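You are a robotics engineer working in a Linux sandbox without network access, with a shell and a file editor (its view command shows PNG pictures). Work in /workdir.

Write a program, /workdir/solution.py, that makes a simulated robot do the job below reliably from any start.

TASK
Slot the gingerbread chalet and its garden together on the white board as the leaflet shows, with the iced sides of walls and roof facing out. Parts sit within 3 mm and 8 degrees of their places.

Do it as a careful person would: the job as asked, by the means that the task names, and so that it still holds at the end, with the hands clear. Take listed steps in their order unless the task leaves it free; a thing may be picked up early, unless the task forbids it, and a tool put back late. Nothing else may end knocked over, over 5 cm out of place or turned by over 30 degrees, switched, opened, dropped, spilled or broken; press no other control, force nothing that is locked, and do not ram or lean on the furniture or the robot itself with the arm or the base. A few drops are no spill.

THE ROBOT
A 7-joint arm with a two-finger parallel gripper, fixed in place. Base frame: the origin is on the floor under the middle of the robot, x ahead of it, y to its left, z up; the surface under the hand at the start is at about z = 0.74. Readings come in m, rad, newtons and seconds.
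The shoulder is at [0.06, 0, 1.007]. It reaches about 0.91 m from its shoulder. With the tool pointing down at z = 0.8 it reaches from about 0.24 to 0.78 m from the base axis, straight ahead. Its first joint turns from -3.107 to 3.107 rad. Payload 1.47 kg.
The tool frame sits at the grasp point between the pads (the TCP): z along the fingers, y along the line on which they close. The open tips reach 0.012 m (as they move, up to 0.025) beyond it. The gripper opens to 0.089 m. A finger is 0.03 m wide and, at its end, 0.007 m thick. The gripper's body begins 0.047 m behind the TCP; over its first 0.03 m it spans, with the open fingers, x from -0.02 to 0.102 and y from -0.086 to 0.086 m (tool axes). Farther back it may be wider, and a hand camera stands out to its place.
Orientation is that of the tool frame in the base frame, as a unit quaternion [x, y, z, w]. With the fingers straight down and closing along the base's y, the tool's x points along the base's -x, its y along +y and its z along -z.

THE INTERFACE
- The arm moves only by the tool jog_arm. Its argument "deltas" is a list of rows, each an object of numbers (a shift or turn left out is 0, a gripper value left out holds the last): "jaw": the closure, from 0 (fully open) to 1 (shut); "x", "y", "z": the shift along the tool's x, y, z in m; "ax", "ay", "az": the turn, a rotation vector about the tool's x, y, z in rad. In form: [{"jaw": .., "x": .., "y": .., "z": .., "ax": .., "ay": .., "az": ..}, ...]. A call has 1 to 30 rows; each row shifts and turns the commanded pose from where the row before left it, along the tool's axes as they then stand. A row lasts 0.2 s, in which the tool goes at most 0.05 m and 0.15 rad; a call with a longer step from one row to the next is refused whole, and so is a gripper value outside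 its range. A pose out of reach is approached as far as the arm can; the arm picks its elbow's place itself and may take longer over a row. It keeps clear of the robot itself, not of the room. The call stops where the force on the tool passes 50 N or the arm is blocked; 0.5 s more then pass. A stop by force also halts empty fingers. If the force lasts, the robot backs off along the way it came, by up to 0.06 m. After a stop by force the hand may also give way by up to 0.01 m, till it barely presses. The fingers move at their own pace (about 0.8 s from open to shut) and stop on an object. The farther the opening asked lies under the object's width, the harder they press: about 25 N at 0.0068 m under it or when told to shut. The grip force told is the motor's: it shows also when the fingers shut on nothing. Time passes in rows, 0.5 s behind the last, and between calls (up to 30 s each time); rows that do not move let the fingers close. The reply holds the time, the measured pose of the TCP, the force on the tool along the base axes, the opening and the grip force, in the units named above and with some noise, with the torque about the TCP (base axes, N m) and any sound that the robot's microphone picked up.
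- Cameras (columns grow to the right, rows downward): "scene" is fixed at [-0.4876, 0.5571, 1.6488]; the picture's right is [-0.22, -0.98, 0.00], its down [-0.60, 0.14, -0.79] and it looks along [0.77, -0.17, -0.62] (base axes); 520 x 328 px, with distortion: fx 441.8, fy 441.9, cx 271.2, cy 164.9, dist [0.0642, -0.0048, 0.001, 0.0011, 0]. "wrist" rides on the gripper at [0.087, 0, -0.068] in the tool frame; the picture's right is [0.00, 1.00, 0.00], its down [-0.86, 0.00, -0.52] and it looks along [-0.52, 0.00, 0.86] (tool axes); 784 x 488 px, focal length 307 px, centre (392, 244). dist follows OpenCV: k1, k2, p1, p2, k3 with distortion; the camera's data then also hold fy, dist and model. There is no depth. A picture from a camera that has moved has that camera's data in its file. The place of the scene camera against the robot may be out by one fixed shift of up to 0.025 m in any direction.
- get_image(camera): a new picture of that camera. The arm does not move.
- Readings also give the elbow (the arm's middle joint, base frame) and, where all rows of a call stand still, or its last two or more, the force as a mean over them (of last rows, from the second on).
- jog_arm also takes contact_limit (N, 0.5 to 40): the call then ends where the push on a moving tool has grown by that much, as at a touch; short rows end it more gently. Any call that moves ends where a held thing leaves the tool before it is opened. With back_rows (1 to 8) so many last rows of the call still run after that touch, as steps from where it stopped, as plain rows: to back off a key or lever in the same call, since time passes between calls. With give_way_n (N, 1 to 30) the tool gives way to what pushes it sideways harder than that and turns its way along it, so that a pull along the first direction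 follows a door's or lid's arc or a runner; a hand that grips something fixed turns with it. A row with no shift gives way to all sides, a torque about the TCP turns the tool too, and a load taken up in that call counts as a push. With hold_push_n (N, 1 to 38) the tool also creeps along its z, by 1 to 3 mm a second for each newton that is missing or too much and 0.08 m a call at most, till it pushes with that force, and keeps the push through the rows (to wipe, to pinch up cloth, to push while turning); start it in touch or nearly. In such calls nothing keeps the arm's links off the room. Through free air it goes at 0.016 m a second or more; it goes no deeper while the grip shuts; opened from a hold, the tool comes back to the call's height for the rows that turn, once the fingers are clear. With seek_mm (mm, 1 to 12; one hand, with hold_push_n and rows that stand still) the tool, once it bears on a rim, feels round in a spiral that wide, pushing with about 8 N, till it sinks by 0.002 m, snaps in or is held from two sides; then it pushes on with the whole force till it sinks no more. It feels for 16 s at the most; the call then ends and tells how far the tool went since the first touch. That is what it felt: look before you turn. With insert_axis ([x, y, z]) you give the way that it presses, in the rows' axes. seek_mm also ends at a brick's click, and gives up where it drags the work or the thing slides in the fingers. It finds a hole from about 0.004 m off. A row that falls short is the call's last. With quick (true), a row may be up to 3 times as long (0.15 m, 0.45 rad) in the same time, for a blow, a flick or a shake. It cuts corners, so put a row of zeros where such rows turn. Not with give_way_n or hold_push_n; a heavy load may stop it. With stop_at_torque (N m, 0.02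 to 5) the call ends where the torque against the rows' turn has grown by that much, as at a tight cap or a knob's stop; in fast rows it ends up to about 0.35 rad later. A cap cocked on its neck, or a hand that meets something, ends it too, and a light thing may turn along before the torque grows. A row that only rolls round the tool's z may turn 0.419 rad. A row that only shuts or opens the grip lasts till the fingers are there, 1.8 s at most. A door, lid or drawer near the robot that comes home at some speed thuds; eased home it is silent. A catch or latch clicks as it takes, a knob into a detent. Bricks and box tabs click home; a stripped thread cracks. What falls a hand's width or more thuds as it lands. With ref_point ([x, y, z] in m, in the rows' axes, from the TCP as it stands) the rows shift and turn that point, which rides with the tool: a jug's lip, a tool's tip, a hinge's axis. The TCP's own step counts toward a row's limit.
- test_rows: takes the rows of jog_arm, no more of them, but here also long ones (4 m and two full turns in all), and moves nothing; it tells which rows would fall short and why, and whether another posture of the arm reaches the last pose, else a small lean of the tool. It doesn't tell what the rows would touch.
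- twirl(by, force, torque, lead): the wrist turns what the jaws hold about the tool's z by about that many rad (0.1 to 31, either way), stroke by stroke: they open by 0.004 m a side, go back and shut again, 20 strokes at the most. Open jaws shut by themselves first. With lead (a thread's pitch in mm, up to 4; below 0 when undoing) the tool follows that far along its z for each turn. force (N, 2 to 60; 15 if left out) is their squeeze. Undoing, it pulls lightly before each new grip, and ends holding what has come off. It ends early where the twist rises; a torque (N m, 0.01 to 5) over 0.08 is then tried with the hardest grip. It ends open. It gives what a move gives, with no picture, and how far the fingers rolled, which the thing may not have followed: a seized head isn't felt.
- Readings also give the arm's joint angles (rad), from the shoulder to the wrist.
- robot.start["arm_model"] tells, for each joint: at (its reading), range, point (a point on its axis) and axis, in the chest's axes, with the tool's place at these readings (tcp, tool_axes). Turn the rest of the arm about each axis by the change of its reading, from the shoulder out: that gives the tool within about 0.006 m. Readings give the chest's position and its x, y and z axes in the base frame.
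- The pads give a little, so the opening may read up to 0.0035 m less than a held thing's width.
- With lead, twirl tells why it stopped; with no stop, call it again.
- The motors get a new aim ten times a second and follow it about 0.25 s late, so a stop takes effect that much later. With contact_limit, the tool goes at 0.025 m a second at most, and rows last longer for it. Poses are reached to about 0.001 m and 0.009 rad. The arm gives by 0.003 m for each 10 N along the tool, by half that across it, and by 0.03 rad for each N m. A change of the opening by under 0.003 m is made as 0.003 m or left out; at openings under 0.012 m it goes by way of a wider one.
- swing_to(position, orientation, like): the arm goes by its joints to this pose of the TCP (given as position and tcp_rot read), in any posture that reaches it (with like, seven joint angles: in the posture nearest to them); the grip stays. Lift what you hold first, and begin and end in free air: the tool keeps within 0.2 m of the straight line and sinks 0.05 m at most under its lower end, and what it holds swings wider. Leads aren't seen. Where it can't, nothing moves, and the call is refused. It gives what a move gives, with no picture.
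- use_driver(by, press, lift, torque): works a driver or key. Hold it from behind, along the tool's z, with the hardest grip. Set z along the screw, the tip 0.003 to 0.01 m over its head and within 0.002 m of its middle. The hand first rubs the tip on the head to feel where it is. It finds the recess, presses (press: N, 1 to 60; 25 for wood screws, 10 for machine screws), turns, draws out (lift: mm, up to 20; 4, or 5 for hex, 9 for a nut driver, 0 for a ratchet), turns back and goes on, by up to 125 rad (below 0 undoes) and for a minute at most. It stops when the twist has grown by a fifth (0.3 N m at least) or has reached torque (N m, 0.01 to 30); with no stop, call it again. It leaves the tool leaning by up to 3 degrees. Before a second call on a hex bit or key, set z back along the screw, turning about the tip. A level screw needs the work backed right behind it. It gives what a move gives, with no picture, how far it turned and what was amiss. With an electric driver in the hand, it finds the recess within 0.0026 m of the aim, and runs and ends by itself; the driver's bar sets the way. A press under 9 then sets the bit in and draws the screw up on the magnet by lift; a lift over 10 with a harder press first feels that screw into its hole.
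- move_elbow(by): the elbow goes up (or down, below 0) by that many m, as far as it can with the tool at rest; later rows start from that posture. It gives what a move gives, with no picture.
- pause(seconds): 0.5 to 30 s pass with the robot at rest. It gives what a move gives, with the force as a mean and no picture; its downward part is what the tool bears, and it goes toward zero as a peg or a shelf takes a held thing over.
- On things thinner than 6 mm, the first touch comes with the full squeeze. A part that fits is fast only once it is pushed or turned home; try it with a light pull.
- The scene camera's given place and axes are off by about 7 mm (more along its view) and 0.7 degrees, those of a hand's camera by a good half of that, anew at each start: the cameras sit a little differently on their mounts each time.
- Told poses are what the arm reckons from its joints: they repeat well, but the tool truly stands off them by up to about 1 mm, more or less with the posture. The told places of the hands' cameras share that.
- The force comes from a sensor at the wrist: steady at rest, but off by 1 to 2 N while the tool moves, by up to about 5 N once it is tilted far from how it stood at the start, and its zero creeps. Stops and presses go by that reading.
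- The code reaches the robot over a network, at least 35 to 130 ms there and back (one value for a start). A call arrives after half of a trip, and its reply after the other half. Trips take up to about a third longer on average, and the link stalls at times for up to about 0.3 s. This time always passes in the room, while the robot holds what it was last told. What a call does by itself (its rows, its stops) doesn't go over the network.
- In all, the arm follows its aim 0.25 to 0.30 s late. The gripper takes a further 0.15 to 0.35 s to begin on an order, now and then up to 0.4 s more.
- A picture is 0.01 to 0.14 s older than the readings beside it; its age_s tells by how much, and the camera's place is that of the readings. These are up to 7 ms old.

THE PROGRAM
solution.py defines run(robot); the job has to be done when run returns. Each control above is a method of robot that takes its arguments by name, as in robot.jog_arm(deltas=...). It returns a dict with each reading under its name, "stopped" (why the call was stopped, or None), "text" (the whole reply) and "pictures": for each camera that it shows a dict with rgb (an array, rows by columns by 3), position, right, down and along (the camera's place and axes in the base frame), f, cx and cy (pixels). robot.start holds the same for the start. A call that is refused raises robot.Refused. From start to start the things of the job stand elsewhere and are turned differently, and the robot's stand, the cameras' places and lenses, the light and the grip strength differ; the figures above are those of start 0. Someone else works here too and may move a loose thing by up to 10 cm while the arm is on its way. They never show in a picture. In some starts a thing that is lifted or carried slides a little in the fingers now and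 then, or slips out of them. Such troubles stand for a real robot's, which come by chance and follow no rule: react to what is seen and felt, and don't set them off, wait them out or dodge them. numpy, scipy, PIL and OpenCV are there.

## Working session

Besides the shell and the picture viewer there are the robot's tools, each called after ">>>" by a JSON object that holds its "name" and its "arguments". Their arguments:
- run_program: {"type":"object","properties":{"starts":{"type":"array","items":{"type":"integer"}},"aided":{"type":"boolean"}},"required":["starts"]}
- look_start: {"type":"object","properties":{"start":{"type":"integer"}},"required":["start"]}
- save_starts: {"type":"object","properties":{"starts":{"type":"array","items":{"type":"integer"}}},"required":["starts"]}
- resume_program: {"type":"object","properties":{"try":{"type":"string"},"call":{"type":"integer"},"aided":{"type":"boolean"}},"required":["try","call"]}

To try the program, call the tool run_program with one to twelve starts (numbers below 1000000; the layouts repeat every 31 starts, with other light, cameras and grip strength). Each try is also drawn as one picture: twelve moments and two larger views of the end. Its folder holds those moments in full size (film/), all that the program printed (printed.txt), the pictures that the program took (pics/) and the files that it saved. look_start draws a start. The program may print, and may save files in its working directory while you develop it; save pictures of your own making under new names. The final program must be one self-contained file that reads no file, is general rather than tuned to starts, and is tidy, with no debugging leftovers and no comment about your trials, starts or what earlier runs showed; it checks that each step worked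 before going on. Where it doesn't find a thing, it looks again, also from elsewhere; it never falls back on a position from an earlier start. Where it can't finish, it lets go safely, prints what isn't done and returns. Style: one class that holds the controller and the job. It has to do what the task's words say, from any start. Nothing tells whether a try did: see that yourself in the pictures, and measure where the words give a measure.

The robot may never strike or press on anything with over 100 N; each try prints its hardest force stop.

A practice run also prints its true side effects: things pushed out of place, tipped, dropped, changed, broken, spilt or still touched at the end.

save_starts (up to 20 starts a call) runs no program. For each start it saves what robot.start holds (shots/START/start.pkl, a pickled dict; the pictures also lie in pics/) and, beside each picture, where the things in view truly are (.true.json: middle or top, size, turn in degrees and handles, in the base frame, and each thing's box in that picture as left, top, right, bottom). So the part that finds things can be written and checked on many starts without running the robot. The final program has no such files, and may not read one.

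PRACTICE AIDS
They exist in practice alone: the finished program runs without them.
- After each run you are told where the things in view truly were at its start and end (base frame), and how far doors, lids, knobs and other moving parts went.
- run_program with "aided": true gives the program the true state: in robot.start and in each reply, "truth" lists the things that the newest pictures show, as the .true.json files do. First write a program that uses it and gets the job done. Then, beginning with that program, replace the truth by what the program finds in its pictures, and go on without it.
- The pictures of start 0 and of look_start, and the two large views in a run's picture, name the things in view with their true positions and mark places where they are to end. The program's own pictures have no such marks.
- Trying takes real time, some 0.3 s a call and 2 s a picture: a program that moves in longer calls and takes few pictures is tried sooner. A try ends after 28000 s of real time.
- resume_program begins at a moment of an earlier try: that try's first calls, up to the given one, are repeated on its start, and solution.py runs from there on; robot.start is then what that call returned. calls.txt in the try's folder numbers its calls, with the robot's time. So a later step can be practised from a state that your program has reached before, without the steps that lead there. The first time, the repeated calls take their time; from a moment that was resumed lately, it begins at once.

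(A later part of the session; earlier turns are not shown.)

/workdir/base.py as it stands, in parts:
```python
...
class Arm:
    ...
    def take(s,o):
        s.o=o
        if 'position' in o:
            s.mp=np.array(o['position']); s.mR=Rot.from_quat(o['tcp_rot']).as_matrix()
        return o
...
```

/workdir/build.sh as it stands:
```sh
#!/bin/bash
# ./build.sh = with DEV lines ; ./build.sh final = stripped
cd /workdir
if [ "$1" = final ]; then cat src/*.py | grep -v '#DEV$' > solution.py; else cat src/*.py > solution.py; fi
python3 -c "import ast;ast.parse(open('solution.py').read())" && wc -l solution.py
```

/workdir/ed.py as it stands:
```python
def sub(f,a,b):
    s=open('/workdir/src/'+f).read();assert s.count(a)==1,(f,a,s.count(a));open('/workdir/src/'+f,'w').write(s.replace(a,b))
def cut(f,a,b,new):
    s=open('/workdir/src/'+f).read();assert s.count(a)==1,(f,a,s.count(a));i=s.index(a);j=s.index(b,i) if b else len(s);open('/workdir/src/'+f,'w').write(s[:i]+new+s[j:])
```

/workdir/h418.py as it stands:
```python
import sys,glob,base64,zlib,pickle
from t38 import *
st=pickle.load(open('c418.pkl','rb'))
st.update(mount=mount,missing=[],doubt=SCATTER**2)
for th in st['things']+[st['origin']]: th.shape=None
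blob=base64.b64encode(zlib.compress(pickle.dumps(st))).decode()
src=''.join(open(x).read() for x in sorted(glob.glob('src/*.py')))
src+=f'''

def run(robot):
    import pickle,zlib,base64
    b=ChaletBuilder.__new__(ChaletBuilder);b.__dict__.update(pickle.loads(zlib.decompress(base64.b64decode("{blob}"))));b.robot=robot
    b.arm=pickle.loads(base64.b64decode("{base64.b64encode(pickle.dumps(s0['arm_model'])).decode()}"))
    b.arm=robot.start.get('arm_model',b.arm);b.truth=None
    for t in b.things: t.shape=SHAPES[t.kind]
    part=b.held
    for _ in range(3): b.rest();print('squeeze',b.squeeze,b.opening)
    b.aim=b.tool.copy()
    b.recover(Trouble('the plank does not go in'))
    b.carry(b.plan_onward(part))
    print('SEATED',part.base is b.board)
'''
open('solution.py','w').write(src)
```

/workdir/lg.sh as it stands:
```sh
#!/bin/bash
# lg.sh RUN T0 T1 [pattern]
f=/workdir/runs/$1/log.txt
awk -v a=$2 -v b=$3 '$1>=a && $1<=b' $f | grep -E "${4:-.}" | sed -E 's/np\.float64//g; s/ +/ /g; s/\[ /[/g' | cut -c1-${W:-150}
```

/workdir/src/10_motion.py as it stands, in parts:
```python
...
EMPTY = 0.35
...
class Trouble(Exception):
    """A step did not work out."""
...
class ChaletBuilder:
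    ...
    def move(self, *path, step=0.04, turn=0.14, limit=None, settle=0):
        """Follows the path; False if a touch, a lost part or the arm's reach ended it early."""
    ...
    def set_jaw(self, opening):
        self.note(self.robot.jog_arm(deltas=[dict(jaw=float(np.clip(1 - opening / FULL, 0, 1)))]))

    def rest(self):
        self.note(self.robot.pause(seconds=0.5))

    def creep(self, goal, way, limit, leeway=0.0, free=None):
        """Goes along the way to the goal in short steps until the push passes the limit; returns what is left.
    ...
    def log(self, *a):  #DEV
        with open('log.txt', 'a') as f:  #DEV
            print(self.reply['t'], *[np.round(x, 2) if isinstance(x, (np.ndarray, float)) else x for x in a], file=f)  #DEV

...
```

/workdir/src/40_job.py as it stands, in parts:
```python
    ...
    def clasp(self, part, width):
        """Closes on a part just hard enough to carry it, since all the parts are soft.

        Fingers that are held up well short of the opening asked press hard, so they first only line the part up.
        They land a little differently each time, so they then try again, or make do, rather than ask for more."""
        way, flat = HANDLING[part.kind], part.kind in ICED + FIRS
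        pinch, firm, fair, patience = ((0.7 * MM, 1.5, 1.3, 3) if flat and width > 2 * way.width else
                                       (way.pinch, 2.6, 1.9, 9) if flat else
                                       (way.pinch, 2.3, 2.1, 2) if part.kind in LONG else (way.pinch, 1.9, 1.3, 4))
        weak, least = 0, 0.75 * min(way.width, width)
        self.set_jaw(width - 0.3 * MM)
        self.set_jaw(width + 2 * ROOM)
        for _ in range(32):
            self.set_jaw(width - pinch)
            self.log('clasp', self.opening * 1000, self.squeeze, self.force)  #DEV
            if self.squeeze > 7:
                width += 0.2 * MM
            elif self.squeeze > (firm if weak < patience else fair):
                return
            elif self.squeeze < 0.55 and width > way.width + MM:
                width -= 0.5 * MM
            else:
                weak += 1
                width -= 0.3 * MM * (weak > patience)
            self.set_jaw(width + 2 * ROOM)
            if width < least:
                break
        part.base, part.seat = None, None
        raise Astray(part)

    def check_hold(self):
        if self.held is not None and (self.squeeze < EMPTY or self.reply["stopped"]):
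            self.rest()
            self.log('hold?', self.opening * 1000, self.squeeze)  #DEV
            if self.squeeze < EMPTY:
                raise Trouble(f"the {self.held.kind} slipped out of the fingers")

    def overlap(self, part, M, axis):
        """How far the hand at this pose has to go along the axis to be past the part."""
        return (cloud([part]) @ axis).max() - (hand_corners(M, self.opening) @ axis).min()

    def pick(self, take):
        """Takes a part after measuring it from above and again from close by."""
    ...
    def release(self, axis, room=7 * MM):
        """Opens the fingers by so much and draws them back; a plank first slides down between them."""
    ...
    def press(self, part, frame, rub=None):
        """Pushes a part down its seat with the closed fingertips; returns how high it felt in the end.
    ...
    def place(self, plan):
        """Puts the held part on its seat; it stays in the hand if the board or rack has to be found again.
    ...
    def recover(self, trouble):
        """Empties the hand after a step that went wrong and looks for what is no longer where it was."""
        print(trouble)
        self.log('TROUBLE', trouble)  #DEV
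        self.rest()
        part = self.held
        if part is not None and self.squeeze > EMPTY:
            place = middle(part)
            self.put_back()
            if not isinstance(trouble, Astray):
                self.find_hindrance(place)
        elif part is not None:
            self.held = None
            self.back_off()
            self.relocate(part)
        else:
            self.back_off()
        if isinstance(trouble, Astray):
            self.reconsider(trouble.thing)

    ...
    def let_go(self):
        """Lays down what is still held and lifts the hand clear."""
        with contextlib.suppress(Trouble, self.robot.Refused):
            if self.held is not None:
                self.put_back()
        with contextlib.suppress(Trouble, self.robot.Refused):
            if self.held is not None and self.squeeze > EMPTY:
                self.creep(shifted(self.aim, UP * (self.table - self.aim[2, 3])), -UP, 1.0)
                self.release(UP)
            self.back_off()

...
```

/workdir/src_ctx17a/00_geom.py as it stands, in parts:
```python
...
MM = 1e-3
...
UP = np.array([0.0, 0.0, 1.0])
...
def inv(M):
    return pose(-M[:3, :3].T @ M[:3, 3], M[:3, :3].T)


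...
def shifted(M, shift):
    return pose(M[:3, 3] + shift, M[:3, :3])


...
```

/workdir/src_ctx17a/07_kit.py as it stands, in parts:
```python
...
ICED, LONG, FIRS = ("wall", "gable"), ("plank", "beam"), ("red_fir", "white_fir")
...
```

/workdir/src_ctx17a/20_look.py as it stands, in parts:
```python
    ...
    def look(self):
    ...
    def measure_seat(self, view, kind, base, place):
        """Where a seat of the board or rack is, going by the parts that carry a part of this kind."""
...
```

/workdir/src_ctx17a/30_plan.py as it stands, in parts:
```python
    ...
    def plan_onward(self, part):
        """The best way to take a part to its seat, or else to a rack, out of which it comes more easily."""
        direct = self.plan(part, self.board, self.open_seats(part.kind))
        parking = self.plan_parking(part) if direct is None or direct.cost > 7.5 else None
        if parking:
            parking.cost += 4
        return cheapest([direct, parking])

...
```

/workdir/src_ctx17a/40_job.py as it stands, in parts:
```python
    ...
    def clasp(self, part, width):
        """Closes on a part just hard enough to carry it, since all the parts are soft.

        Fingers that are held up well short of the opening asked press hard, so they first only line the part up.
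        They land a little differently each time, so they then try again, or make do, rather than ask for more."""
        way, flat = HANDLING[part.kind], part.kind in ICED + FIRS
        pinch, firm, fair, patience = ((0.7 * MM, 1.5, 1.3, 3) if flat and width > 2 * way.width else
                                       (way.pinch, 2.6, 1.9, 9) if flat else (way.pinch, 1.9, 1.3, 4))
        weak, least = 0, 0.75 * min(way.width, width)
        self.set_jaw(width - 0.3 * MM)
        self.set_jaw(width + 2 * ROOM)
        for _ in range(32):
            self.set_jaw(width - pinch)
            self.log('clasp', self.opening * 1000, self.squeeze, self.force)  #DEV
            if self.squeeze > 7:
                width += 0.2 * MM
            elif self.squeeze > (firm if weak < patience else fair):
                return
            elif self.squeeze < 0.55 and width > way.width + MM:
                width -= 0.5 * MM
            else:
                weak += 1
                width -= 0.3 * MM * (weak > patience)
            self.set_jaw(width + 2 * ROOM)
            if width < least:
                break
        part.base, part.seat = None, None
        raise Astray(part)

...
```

>>> {"name": "resume_program", "arguments": {"try": "063_start418", "call": 535}}

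```text
start 418: the program crashed; ended at 802 s after 145 calls; force stops 0; side effects: ginger plank broken; ginger plank is still touched; picture: runs/065_start418/film.png
truly, at the start (base frame, m): gingerbread board middle [0.298, 0.339, 0.748], turned -146.0 degrees; gingerbread side wall middle [0.054, 0.459, 0.783], turned -45.0 degrees; gingerbread gable middle [0.117, 0.523, 0.798], turned -45.0 degrees; gingerbread side wall middle [0.085, 0.491, 0.783], turned -45.0 degrees; gingerbread gable middle [0.149, 0.555, 0.798], turned -45.0 degrees; gingerbread roof plank middle [0.397, 0.078, 0.744], turned 45.0 degrees; gingerbread roof plank middle [0.458, 0.139, 0.744], turned 43.0 degrees; gingerbread roof plank middle [0.501, 0.183, 0.744], turned 38.0 degrees; gingerbread roof plank middle [0.535, 0.279, 0.744], turned 37.0 degrees; sugar ridge beam middle [0.611, 0.351, 0.746], turned -3.0 degrees; red-dotted fir half middle [0.252, 0.675, 0.789], turned -44.0 degrees; white-dotted fir half middle [0.302, 0.626, 0.784], turned -44.0 degrees; red-dotted fir half middle [0.352, 0.577, 0.789], turned -44.0 degrees; white-dotted fir half middle [0.402, 0.528, 0.784], turned -44.0 degrees; gingerbread chimney middle [0.654, 0.257, 0.759], turned -134.0 degrees; marzipan toadstool middle [0.419, 0.142, 0.759], turned 66.0 degrees
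truly, at the end (base frame, m): gingerbread board middle [0.297, 0.339, 0.748], turned -146.0 degrees; gingerbread side wall middle [0.349, 0.344, 0.777], turned 124.0 degrees; gingerbread gable middle [0.287, 0.353, 0.802], turned -146.0 degrees; gingerbread side wall middle [0.273, 0.292, 0.777], turned -56.0 degrees; gingerbread gable middle [0.334, 0.283, 0.802], turned 34.0 degrees; gingerbread roof plank middle [0.397, 0.078, 0.744], turned 45.0 degrees; gingerbread roof plank middle [0.458, 0.139, 0.744], turned 43.0 degrees; gingerbread roof plank middle [0.501, 0.183, 0.744], turned 38.0 degrees; gingerbread roof plank middle [0.362, 0.352, 0.835], turned -144.0 degrees; sugar ridge beam middle [0.611, 0.351, 0.746], turned -3.0 degrees; red-dotted fir half middle [0.252, 0.675, 0.789], turned -44.0 degrees; white-dotted fir half middle [0.402, 0.528, 0.784], turned -44.0 degrees; gingerbread chimney middle [0.654, 0.257, 0.759], turned -134.0 degrees; marzipan toadstool middle [0.419, 0.142, 0.759], turned 66.0 degrees; fir holder middle [0.355, 0.574, 0.751], turned -44.0 degrees; wall holder middle [0.101, 0.507, 0.751], turned -45.0 degrees
truly, parts that move: red mailer left inner wall turns from 90 (shut) to 0 (open) degrees: 0 at the start, 0 to 0 on the way, 0 at the end; red mailer left wall top turns from 90 (shut) to 0 (open) degrees: 0 at the start, 0 to 0 on the way, 0 at the end; red mailer left back ear turns from 90 (shut) to 0 (open) degrees: 0 at the start, 0 to 0 on the way, 0 at the end; red mailer left outer wall turns from 90 (shut) to 0 (open) degrees: -0 at the start, -0 to -0 on the way, -0 at the end
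squeeze 0.7 0.0284
squeeze 0.0 0.0284
squeeze 0.7 0.0284
the plank does not go in
Traceback (most recent call last):
  File "solution.py", line 2341, in run
    b.carry(b.plan_onward(part))
    ~~~~~~~^^^^^^^^^^^^^^^^^^^^^
  File "solution.py", line 2177, in carry
    self.place(plan)
    ~~~~~~~~~~^^^^^^
  File "solution.py", line 2045, in place
    axis = self.insert(plan)
  File "solution.py", line 1980, in insert
    raise Trouble(f"the {part.kind} does not go in")
<run_path>.Trouble: the plank does not go in
```

```bash
cd /workdir && cp final_063.py solution.py; ./lg.sh 065_start418 0 2000 'PLAN|DOWN|PRESS|TROUBLE|confirm|clasp|misfit|EARLY' | head -40
```

```text
630.9 TROUBLE the plank does not go in
685.3 PLAN plank -0.0 0.0 [0. 0. 0.03 0. 3.14 0. ] board
710.1 clasp 28.9 1.4 [-0.58 0.09 0.29]
712.5 clasp 29.2 0.9 [-0.62 0.09 0.26]
714.7 clasp 29.2 0.6 [-0.63 0.11 0.25]
717.1 clasp 28.9 1.5 [-0.65 0.11 0.25]
719.5 clasp 29.2 0.8 [-0.62 0.1 0.24]
721.9 clasp 27.3 19.0 [-0.64 0.11 0.34]
724.3 clasp 28.1 0.8 [-0.6 0.1 0.27]
726.8 clasp 28.4 0.2 [-0.62 0.08 0.29]
729.2 clasp 28.1 1.0 [-0.57 0.08 0.27]
731.6 clasp 27.5 2.0 [-0.62 0.09 0.29]
734.0 clasp 27.5 2.1 [-0.62 0.07 0.3 ]
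736.2 clasp 27.5 1.7 [-0.65 0.09 0.28]
740.0 clasp 27.3 3.3 [-0.63 0.12 0.35]
763.9 DOWN plank [0. 0. 0.] 7.82 short 0.0
782.1 DOWN plank [1. 0. 0.] 7.95 short 0.0
801.0 DOWN plank [-1. 0. 0.] 7.75 short 0.0
```

```bash
cd /workdir && python - <<'E'
import glob,re,numpy as np,collections
S=collections.defaultdict(list)
for f in sorted(glob.glob('runs/0[2-6]*/log.txt')):
    kind=None;seq=None
    for l in open(f):
        w=l.split()
        if len(w)<2: continue
        if w[1]=='PLAN': kind=w[2];seq=[];S[kind].append((f[5:17],seq))
        if w[1] in('STOPOVER','TURNOVER'): kind='x';seq=[];S[kind].append((f[5:17],seq))
        if w[1]=='clasp' and seq is not None:
            try: seq.append((float(w[2]),float(w[3])))
            except: pass
        if w[1]=='DOWN' and seq is not None: seq.append(w[-3])
for k,v in S.items():
    v=[(f,s) for f,s in v if s and type(s[0])==tuple]
    hard=[(f,s) for f,s in v if any(type(x)==tuple and x[1]>8 for x in s)]
    print(k,len(v),'closings',sum(type(x)==tuple for f,s in v for x in s),'hard',len(hard))
    if k in('plank','beam','chimney','toadstool'):
        for h in hard: print('   ',h[0],h[1][:12])
for k in ('plank','beam'):
    a=np.array([s[0] for f,s in S[k] if s and type(s[0])==tuple and f>'030'])
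    for o in np.unique(a[:,0]): print(k,o,(a[:,0]==o).sum(),np.percentile(a[a[:,0]==o,1],[0,50,100]))
E
```

```text
wall 155 closings 695 hard 3
gable 155 closings 863 hard 1
plank 322 closings 393 hard 5
    026_start21/ [(29.5, 10.6), (30.5, 3.6), '3.99']
    027_start11/ [(29.9, 5.1), '-0.99', (29.9, 3.5), (29.6, 5.1), (18.0, 7.9), (18.0, 8.2), (18.0, 5.9), (28.6, 0.2), (19.7, 0.0), (19.7, 0.1), (18.7, 1.2), (19.0, 1.1)]
    030_start127 [(29.6, 9.6), (28.3, 23.3), (29.9, 1.9), (29.6, 2.1), '6.54']
    060_start400 [(30.0, 10.0), (30.5, 6.2), '-1.02']
    065_start418 [(28.9, 1.4), (29.2, 0.9), (29.2, 0.6), (28.9, 1.5), (29.2, 0.8), (27.3, 19.0), (28.1, 0.8), (28.4, 0.2), (28.1, 1.0), (27.5, 2.0), (27.5, 2.1), (27.5, 1.7)]
toadstool 89 closings 130 hard 0
beam 79 closings 86 hard 2
    029_start5/l [(18.0, 8.0), (18.0, 11.0), (18.0, 3.9)]
    053_start366 [(17.9, 8.7), (17.9, 8.8), (17.9, 8.3), (17.9, 3.6), '-1.82']
chimney 111 closings 381 hard 25
    022_start1/l [(19.2, 18.7)]
    024_start2/l [(20.0, 8.9)]
    024_start21/ [(19.7, 13.1), (19.7, 1.0), (19.9, 0.9), (19.7, 2.1), '0.34']
    026_start21/ [(18.7, 24.0), (19.7, 0.5), (19.7, 0.5), (19.7, 0.5), (19.7, 1.3), (19.2, 3.0), '-0.74']
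    026_start3/l [(19.6, 10.1), (20.1, 0.6), (20.1, 1.5), (19.6, 2.3), '9.34', '9.41', '0.79']
    028_start21/ [(19.7, 14.4), (19.9, 0.0), (19.9, 0.1), (19.7, 1.6), (19.7, 1.3), (19.7, 1.4), (19.2, 2.2), '-0.62']
    028_start9/l [(19.6, 18.1), (20.4, 1.3), (20.4, 1.4), (20.4, 2.0), '-0.61']
    029_start23/ [(19.9, 12.7), (20.4, 3.6), '4.57', '4.81', '4.27']
    030_start127 [(20.0, 10.5), (20.3, 2.3), '0.23']
    030_start132 [(19.6, 17.1), (20.4, 2.3), '-0.72']
    031_start156 [(19.6, 18.1), (19.2, 0.0), (19.2, 0.1), (19.2, 0.1), (19.2, 0.1), (18.5, 0.5), (18.5, 0.3), (18.5, 1.7), (18.5, 0.8), (18.5, 1.8), (18.1, 2.1), '-0.21']
    031_start160 [(18.4, 23.1), (19.4, 1.9), (20.2, 0.9), (19.4, 2.3), '-0.07']
    031_start165 [(20.0, 10.3), (20.0, 1.0), (20.0, 0.8), (19.6, 1.8), (19.6, 2.7), '0.16']
    031_start166 [(19.6, 15.0), (19.3, 0.6), (19.6, 0.1), (19.6, 0.0), (19.3, 1.1), (19.3, 0.9), (19.3, 2.0), '7.21', '7.1', '-1.02']
    031_start168 [(19.7, 17.4), (19.7, 0.0), (19.7, 0.1), (19.7, 0.1), (18.7, 0.0), (18.7, 0.1), (18.7, 0.0), (18.4, 1.5), (18.4, 0.3), (18.4, 1.7), (18.4, 2.8), '-1.38']
    031_start170 [(20.1, 10.8), (20.1, 0.8), (20.1, 0.2), (19.6, 1.3), (19.6, 0.7), (19.6, 2.1), '-0.9']
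    031_start171 [(19.6, 13.9), (19.6, 0.1), (19.6, 0.0), (19.6, 0.0), (19.3, 0.8), (19.3, 0.6), (19.3, 1.7), (19.3, 2.7), '0.05']
    038_start154 [(19.5, 16.2), (20.4, 2.2), '9.88', '1.09']
    038_start201 [(19.2, 24.3), (20.4, 3.0), '-0.62']
    039_start206 [(19.6, 16.6), (19.6, 0.8), (19.6, 1.0), (19.6, 0.2), (19.6, 1.0), (19.3, 2.4), '-0.38']
    039_start212 [(17.6, 21.1), (19.6, 0.0), (19.6, 0.0), (19.6, 0.0), (18.8, 0.2), (18.8, 0.3), (18.8, 1.8), (18.8, 0.7), (18.8, 2.5), '-0.78']
    039_start212 [(19.6, 15.1), (19.6, 0.1), (19.6, 0.0), (19.6, 0.1), (18.8, 1.2), (18.8, 0.3), (18.8, 1.5), (18.8, 0.4), (18.8, 1.9), (18.3, 3.0), '-0.15']
    039_start214 [(20.0, 11.9), (19.6, 1.1), (20.0, 0.7), (19.6, 1.6), (19.6, 2.4), '-1.18']
    039_start215 [(20.0, 8.3), (20.4, 2.2), '0.09']
    053_start366 [(18.8, 24.2), (19.3, 0.0), (19.3, 0.1), (19.3, 0.0), (19.3, 0.1), (18.5, 0.5), (18.5, 0.1), (18.5, 1.4), (18.5, 1.2), (18.5, 1.8), (17.1, 23.3), (17.1, 0.1)]
red_fir 187 closings 248 hard 20
white_fir 154 closings 155 hard 1
x 116 closings 482 hard 14
plank 28.9 1 [1.4 1.4 1.4]
plank 29.5 5 [5.2 5.7 5.8]
plank 29.6 2 [5.9  7.75 9.6 ]
plank 29.7 3 [5.3 5.4 5.4]
plank 29.9 39 [2.9 4.2 6.7]
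plank 30.0 65 [ 2.6  4.6 10. ]
plank 30.1 23 [2.7 3.5 5. ]
plank 30.2 6 [3.1  3.45 4.  ]
plank 30.3 13 [2.5 3.4 4.5]
plank 30.4 36 [2.2 3.4 4.8]
plank 30.5 5 [3.  3.8 4.9]
plank 30.8 2 [3.1  3.55 4.  ]
beam 17.9 13 [3.4 5.  8.7]
beam 18.0 35 [4.2 5.1 7.8]
beam 18.1 7 [4.3 4.8 5.8]
```

```bash
cd /workdir && ./lg.sh 065_start418 745 802 'creep|held|DOWN|grip|slid' | cut -c1-110 | head -64
```

```text
749.6 grip [0.74 -0.28 0.37 -0.66 -1.77 -5.34] 123 0.48 0.51 0.15
749.6 slid? [-0.09 0.14 4.19 0.49 -6.67 16.16] 0.76 0.8 -0.39 True
749.6 held ? board ? to go [2.000e-02 -1.603e+01 6.064e+01 6.570e+00 -8.920e+00 -2.178e+01]
752.3 grip [-0.07 -0.15 0.18 0.34 -3.06 1.32] 128 0.72 0.84 -0.42
752.3 held ? board ? to go [-0.19 0.1 27.04 10. -4.06 -0.18]
755.0 creep 15.89 [-0.15 -0.36 0.17] [0. 0. 0.] 3.3 m
755.9 creep 15.3 [0.72 -0.22 -0.25] [0.2 -0.04 0.04] 3.5 
756.6 creep 14.21 [0.29 -0.4 -0.01] [-0.14 -0.03 0.03] 3.8 
757.5 creep 13.31 [-0.76 0.46 0.2 ] [-0.01 -0.23 0.13] 3.7 
758.2 creep 12.75 [0.53 0.21 -0.3 ] [-0.11 0.02 -0.2 ] 3.6 
759.1 creep 11.16 [-0.09 0.49 -0.11] [0.01 0.12 0.04] 3.0 
759.9 creep 10.49 [-0.25 0.02 0.11] [-0.09 -0.11 0.33] 3.4 
762.0 creep 9.74 [0.05 0.12 -0.06] [0.19 -0.04 0.45] 3.1 m
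763.9 creep 9.34 [-0.3 -0.19 0.19] [0.78 0.42 1.49] 3.5 m
763.9 grip [0.04 0.28 -0.94 -0.29 -10.88 6.25] 120 0.75 0.86 -0.11
763.9 held ? board ? to go [-0.41 0.74 7.82 -4.56 -3.14 -0.62]
763.9 DOWN plank [0. 0. 0.] 7.82 short 0.0
765.4 grip [0.09 -0. -0.3 -0.05 1.94 0.41] 130 0.8 0.87 -0.21
765.4 held ? board ? to go [-0.34 0.36 17.26 -3.53 -1.51 -0.74]
767.7 creep 15.26 [-0.22 -0.1 0.13] [0. 0. 0.] 3.7 m
768.5 creep 14.82 [0.41 0.28 -0.26] [-0.17 -0.04 0.08] 3.4 
769.3 creep 14.05 [0.41 -0.12 -0.14] [0.16 0.27 0.06] 3.5 
770.1 creep 12.85 [-0.06 -0.24 0.1 ] [-0.07 0.11 0.15] 3.5 
772.0 creep 11.15 [0.28 -0.09 -0.1 ] [-0.04 -0.07 -0.02] 3.2 m
772.8 creep 11.27 [0.33 -0.16 -0.1 ] [-0.15 0.01 0.02] 3.4 
774.7 creep 10.58 [-0.04 -0.24 0.09] [0.32 0.09 0.38] 3.7 m
776.5 creep 9.52 [0.04 0.08 -0.04] [1.35 0.81 1.6 ] 4.3 m
778.4 creep 9.27 [0.51 0.49 -0.37] [0.43 0.26 0.84] 3.8 m
780.2 creep 8.67 [-0.03 0.03 0. ] [1.15 0.45 1.18] 3.7 m
782.1 creep 8.18 [0.09 -0.08 -0.02] [0.68 0.2 1.57] 3.6 m
782.1 grip [-0.08 -0.05 -2.05 0.2 -3. 1.63] 119 0.83 0.73 -0.11
782.1 held ? board ? to go [-1.08 0.65 7.95 -5.28 -5.04 -2.97]
782.1 DOWN plank [1. 0. 0.] 7.95 short 0.0
783.5 grip [0.08 -0.11 -0.33 1.13 -0.02 -1.25] 128 0.79 0.7 -0.26
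783.5 slid? [0.23 -0.12 -0.61 1.11 2.02 -1.12] 0.79 0.7 -0.31 False
783.5 held ? board ? to go [-1.11 0.79 17.17 -5.63 -4.88 -2.55]
786.6 creep 15.01 [0.24 -0.18 -0.05] [0. 0. 0.] 3.2 m
787.5 creep 13.64 [-0.09 -0.34 0.14] [0. -0.1 0.15] 3.6 
788.3 creep 13.75 [-0.05 -0.41 0.14] [0.1 0.02 0.02] 3.6 
789.1 creep 12.18 [-0.26 0.87 -0.15] [-0.12 -0.18 -0.08] 3.1 
789.9 creep 11.23 [-0.63 0.52 0.12] [0. 0.15 0.23] 3.2 
790.7 creep 10.97 [0.37 0.16 -0.21] [-0.2 0.02 -0.11] 3.0 
792.5 creep 10.18 [0.06 -0.05 -0.01] [0.08 0.03 1.32] 2.4 m
793.3 creep 10.14 [-0.17 -0.3 0.17] [-0.06 0.12 0.11] 3.5 
795.4 creep 9.22 [0.27 -0.25 -0.04] [0.38 0.17 1.74] 3.4 m
797.2 creep 9.13 [-0.05 -0.55 0.19] [0.11 0.02 1.16] 2.7 m
799.2 creep 9.0 [-0. 0.06 -0.02] [0.42 0.27 0.58] 3.3 m
801.0 creep 8.59 [-0.47 -0.05 0.22] [0.45 0.31 1.66] 2.9 m
801.0 grip [-0.04 0.12 -1.79 -0.02 6.11 2.91] 127 0.76 0.8 -0.17
801.0 held ? board ? to go [0.99 -0.72 7.75 4.36 6.33 -3.62]
801.0 DOWN plank [-1. 0. 0.] 7.75 short 0.0
```

```bash
cd /workdir && python - <<'E'
from ed import *
sub('40_job.py','''                                       (way.pinch, 2.6, 1.9, 9) if flat else
                                       (way.pinch, 2.3, 2.1, 2) if part.kind in LONG else (way.pinch, 1.9, 1.3, 4))
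''','''                                       (way.pinch, 2.6, 1.9, 9) if flat else (way.pinch, 1.9, 1.3, 4))
''')
cut('40_job.py','''    def check_hold(self):''','''    def overlap(self''','''    def holding(self):
        """Whether a part is still in the fingers; a weak hold does not show in every reading."""
        for _ in range(0 if self.held is None else 4):
            self.rest()
            self.log('hold?', self.opening * 1000, self.squeeze)  #DEV
            if self.squeeze > EMPTY:
                return True
        return False

    def check_hold(self):
        if self.held is not None and (self.squeeze < EMPTY or self.reply["stopped"]) and not self.holding():
            raise Trouble(f"the {self.held.kind} slipped out of the fingers")

''')
sub('40_job.py','''if part is not None and self.squeeze > EMPTY:''','''if self.holding():''')
sub('40_job.py','''if self.held is not None and self.squeeze > EMPTY:''','''if self.holding():''')
s=open('h418.py').read()
i=s.index("    part=b.held");j=s.index("'''\nopen(")
open('h418b.py','w').write(s[:i]+'''    part=b.held;b.held=None;part.pose=b.origin.pose
    b.rest();b.aim=b.tool.copy();b.set_jaw(.04);b.move(shifted(b.aim,UP*.06));b.vacant=[]
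    global NUDGES
    NUDGES=NUDGES[:3]
    plan=b.plan_onward(part);plan.take.width-=.3*MM;b.pick(plan.take)
    try: b.place(plan);print('SEATED');return
    except Trouble as e: print(e)
    if b.held is None: return
    frame=b.measure_seat(b.look(),'plank',b.board,plan.seat);axis=frame[:3,2]
    print('left',b.creep(frame@plan.turn@inv(b.grip),-axis,.8,2*MM))
    b.release(axis);part.base,part.seat,part.pose=b.board,plan.seat,frame;b.look()
    print('press',b.press(part,frame))
    c=b.creep
    for F in (5,9):
        b.creep=lambda g,w,l,*a,**k:c(g,w,F,*a,**k)
        print('press',F,b.press(part,frame))
    b.set_jaw(.03);b.look()
'''+s[j:])
E
python h418b.py
```

```text
(no output)
```

>>> {"name": "resume_program", "arguments": {"try": "063_start418", "call": 356}}

```text
start 418: the program ran to its end; ended at 643 s after 180 calls; force stops 0; side effects: none; picture: runs/066_start418/film.png
truly, at the start (base frame, m): gingerbread board middle [0.298, 0.339, 0.748], turned -146.0 degrees; gingerbread side wall middle [0.054, 0.459, 0.783], turned -45.0 degrees; gingerbread gable middle [0.117, 0.523, 0.798], turned -45.0 degrees; gingerbread side wall middle [0.085, 0.491, 0.783], turned -45.0 degrees; gingerbread gable middle [0.149, 0.555, 0.798], turned -45.0 degrees; gingerbread roof plank middle [0.397, 0.078, 0.744], turned 45.0 degrees; gingerbread roof plank middle [0.458, 0.139, 0.744], turned 43.0 degrees; gingerbread roof plank middle [0.501, 0.183, 0.744], turned 38.0 degrees; gingerbread roof plank middle [0.535, 0.279, 0.744], turned 37.0 degrees; sugar ridge beam middle [0.611, 0.351, 0.746], turned -3.0 degrees; red-dotted fir half middle [0.252, 0.675, 0.789], turned -44.0 degrees; white-dotted fir half middle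 [0.302, 0.626, 0.784], turned -44.0 degrees; red-dotted fir half middle [0.352, 0.577, 0.789], turned -44.0 degrees; white-dotted fir half middle [0.402, 0.528, 0.784], turned -44.0 degrees; gingerbread chimney middle [0.654, 0.257, 0.759], turned -134.0 degrees; marzipan toadstool middle [0.419, 0.142, 0.759], turned 66.0 degrees
truly, at the end (base frame, m): gingerbread board middle [0.297, 0.338, 0.748], turned -146.0 degrees; gingerbread side wall middle [0.349, 0.343, 0.778], turned 124.0 degrees; gingerbread gable middle [0.287, 0.352, 0.802], turned -146.0 degrees; gingerbread side wall middle [0.272, 0.291, 0.778], turned -56.0 degrees; gingerbread gable middle [0.334, 0.282, 0.802], turned 34.0 degrees; gingerbread roof plank middle [0.397, 0.078, 0.744], turned 45.0 degrees; gingerbread roof plank middle [0.458, 0.139, 0.744], turned 43.0 degrees; gingerbread roof plank middle [0.501, 0.183, 0.744], turned 38.0 degrees; gingerbread roof plank middle [0.356, 0.348, 0.819], turned -146.0 degrees; sugar ridge beam middle [0.611, 0.351, 0.746], turned -3.0 degrees; red-dotted fir half middle [0.252, 0.675, 0.789], turned -44.0 degrees; white-dotted fir half middle [0.402, 0.528, 0.784], turned -44.0 degrees; gingerbread chimney middle [0.654, 0.257, 0.759], turned -134.0 degrees; marzipan toadstool middle [0.419, 0.142, 0.759], turned 66.0 degrees; fir holder middle [0.355, 0.574, 0.751], turned -44.0 degrees; gingerbread leaflet middle [0.652, 0.576, 0.873], turned -48.0 degrees
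truly, parts that move: red mailer left inner wall turns from 90 (shut) to 0 (open) degrees: 0 at the start, 0 to 0 on the way, 0 at the end; red mailer left wall top turns from 90 (shut) to 0 (open) degrees: 0 at the start, 0 to 0 on the way, 0 at the end; red mailer left back ear turns from 90 (shut) to 0 (open) degrees: 0 at the start, 0 to 0 on the way, 0 at the end; red mailer left outer wall turns from 90 (shut) to 0 (open) degrees: -0 at the start, -0 to -0 on the way, -0 at the end
SEATED
```

```bash
cd /workdir && cp final_063.py solution.py; ./lg.sh 066_start418 0 2000 'PLAN|DOWN|PRESS|TROUBLE|confirm|clasp|misfit|EARLY|hold' | head -40
```

```text
474.1 clasp 28.9 1.8 [-0.24 0.1 0.18]
476.7 clasp 28.9 1.3 [-0.28 0.06 0.2 ]
479.1 clasp 29.2 0.1 [-0.26 0.09 0.18]
481.5 clasp 28.9 1.4 [-0.28 0.04 0.2 ]
484.0 clasp 28.9 1.1 [-0.27 0.06 0.22]
486.6 clasp 28.9 1.4 [-0.24 0.05 0.24]
542.0 DOWN plank [0. 0. 0.] 2.9 short 0.0
547.3 misfit plank [1.1000e+00 4.0000e-02 5.5600e+00 -4.3025e+02 -5.9500e+00 4.2000e-01] 191 [0.83, 0.77, 0.78, 0.79] ?
566.4 PRESSED 6.92
612.4 PRESSED -1.52
641.4 PRESSED -2.33
```

```bash
cd /workdir && ./build.sh final && cp solution.py final_067.py && rm -rf src_ctx17b && cp -r src src_ctx17b && diff final_063.py solution.py; awk 'length>120' solution.py | wc -l; grep -nE "DEV|open\(|pickle|truth" solution.py; grep -n "def recover" -A22 solution.py
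```

```text
2286 solution.py
1024a1025
> EMPTY = 0.35
1866,1867c1867,1869
<     def check_hold(self):
<         if self.held is not None and (self.squeeze < 0.8 or self.reply["stopped"]):
---
>     def holding(self):
>         """Whether a part is still in the fingers; a weak hold does not show in every reading."""
>         for _ in range(0 if self.held is None else 4):
1869,1870c1871,1877
<             if self.squeeze < 0.8:
<                 raise Trouble(f"the {self.held.kind} slipped out of the fingers")
---
>             if self.squeeze > EMPTY:
>                 return True
>         return False
> 
>     def check_hold(self):
>         if self.held is not None and (self.squeeze < EMPTY or self.reply["stopped"]) and not self.holding():
>             raise Trouble(f"the {self.held.kind} slipped out of the fingers")
1906c1913,1915
<         """Feels the held part into its seat, shifted or turned a little each time that it stays on the rim."""
---
>         """Feels the held part into its seat, shifted or turned a little each time that it stays on the rim.
> 
>         A part that has turned in the fingers, or a plank that has been pushed up between them, needs a new grip."""
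1936c1945,1946
<             if norm(rotvec(inv(grip) @ self.grip)) > 0.2:
---
>             slip = untwist(inv(grip) @ self.grip)
>             if norm(slip[3:]) > 0.2 or (part.kind in LONG and slip[2] > 5 * MM):
2015c2025
<         """Lowers the held part onto the table at this pose and lets it go."""
---
>         """Lowers the held part to this pose on the table, as far as the fingers allow, and lets it go."""
2016a2027
>         goal = shifted(goal, UP * max(0.0, self.table - hand_corners(goal, self.opening)[:, 2].min()))
2165c2176
<         if part is not None and self.squeeze > 0.8:
---
>         if self.holding():
2260c2271
<             if self.held is not None and self.squeeze > 0.8:
---
>             if self.holding():
0
2171:    def recover(self, trouble):
2172-        """Empties the hand after a step that went wrong and looks for what is no longer where it was."""
2173-        print(trouble)
2174-        self.rest()
2175-        part = self.held
2176-        if self.holding():
2177-            place = middle(part)
2178-            self.put_back()
2179-            if not isinstance(trouble, Astray):
2180-                self.find_hindrance(place)
2181-        elif part is not None:
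2182-            self.held = None
2183-            self.back_off()
2184-            self.relocate(part)
2185-        else:
2186-            self.back_off()
2187-        if isinstance(trouble, Astray):
2188-            self.reconsider(trouble.thing)
2189-
2190-    def find_hindrance(self, place):
2191-        """Looks for what held a part up at this place: a missing part that lies there, or one that is not down."""
2192-        for group in self.wanted():
2193-            self.confirm(group, place, 0.08)
```

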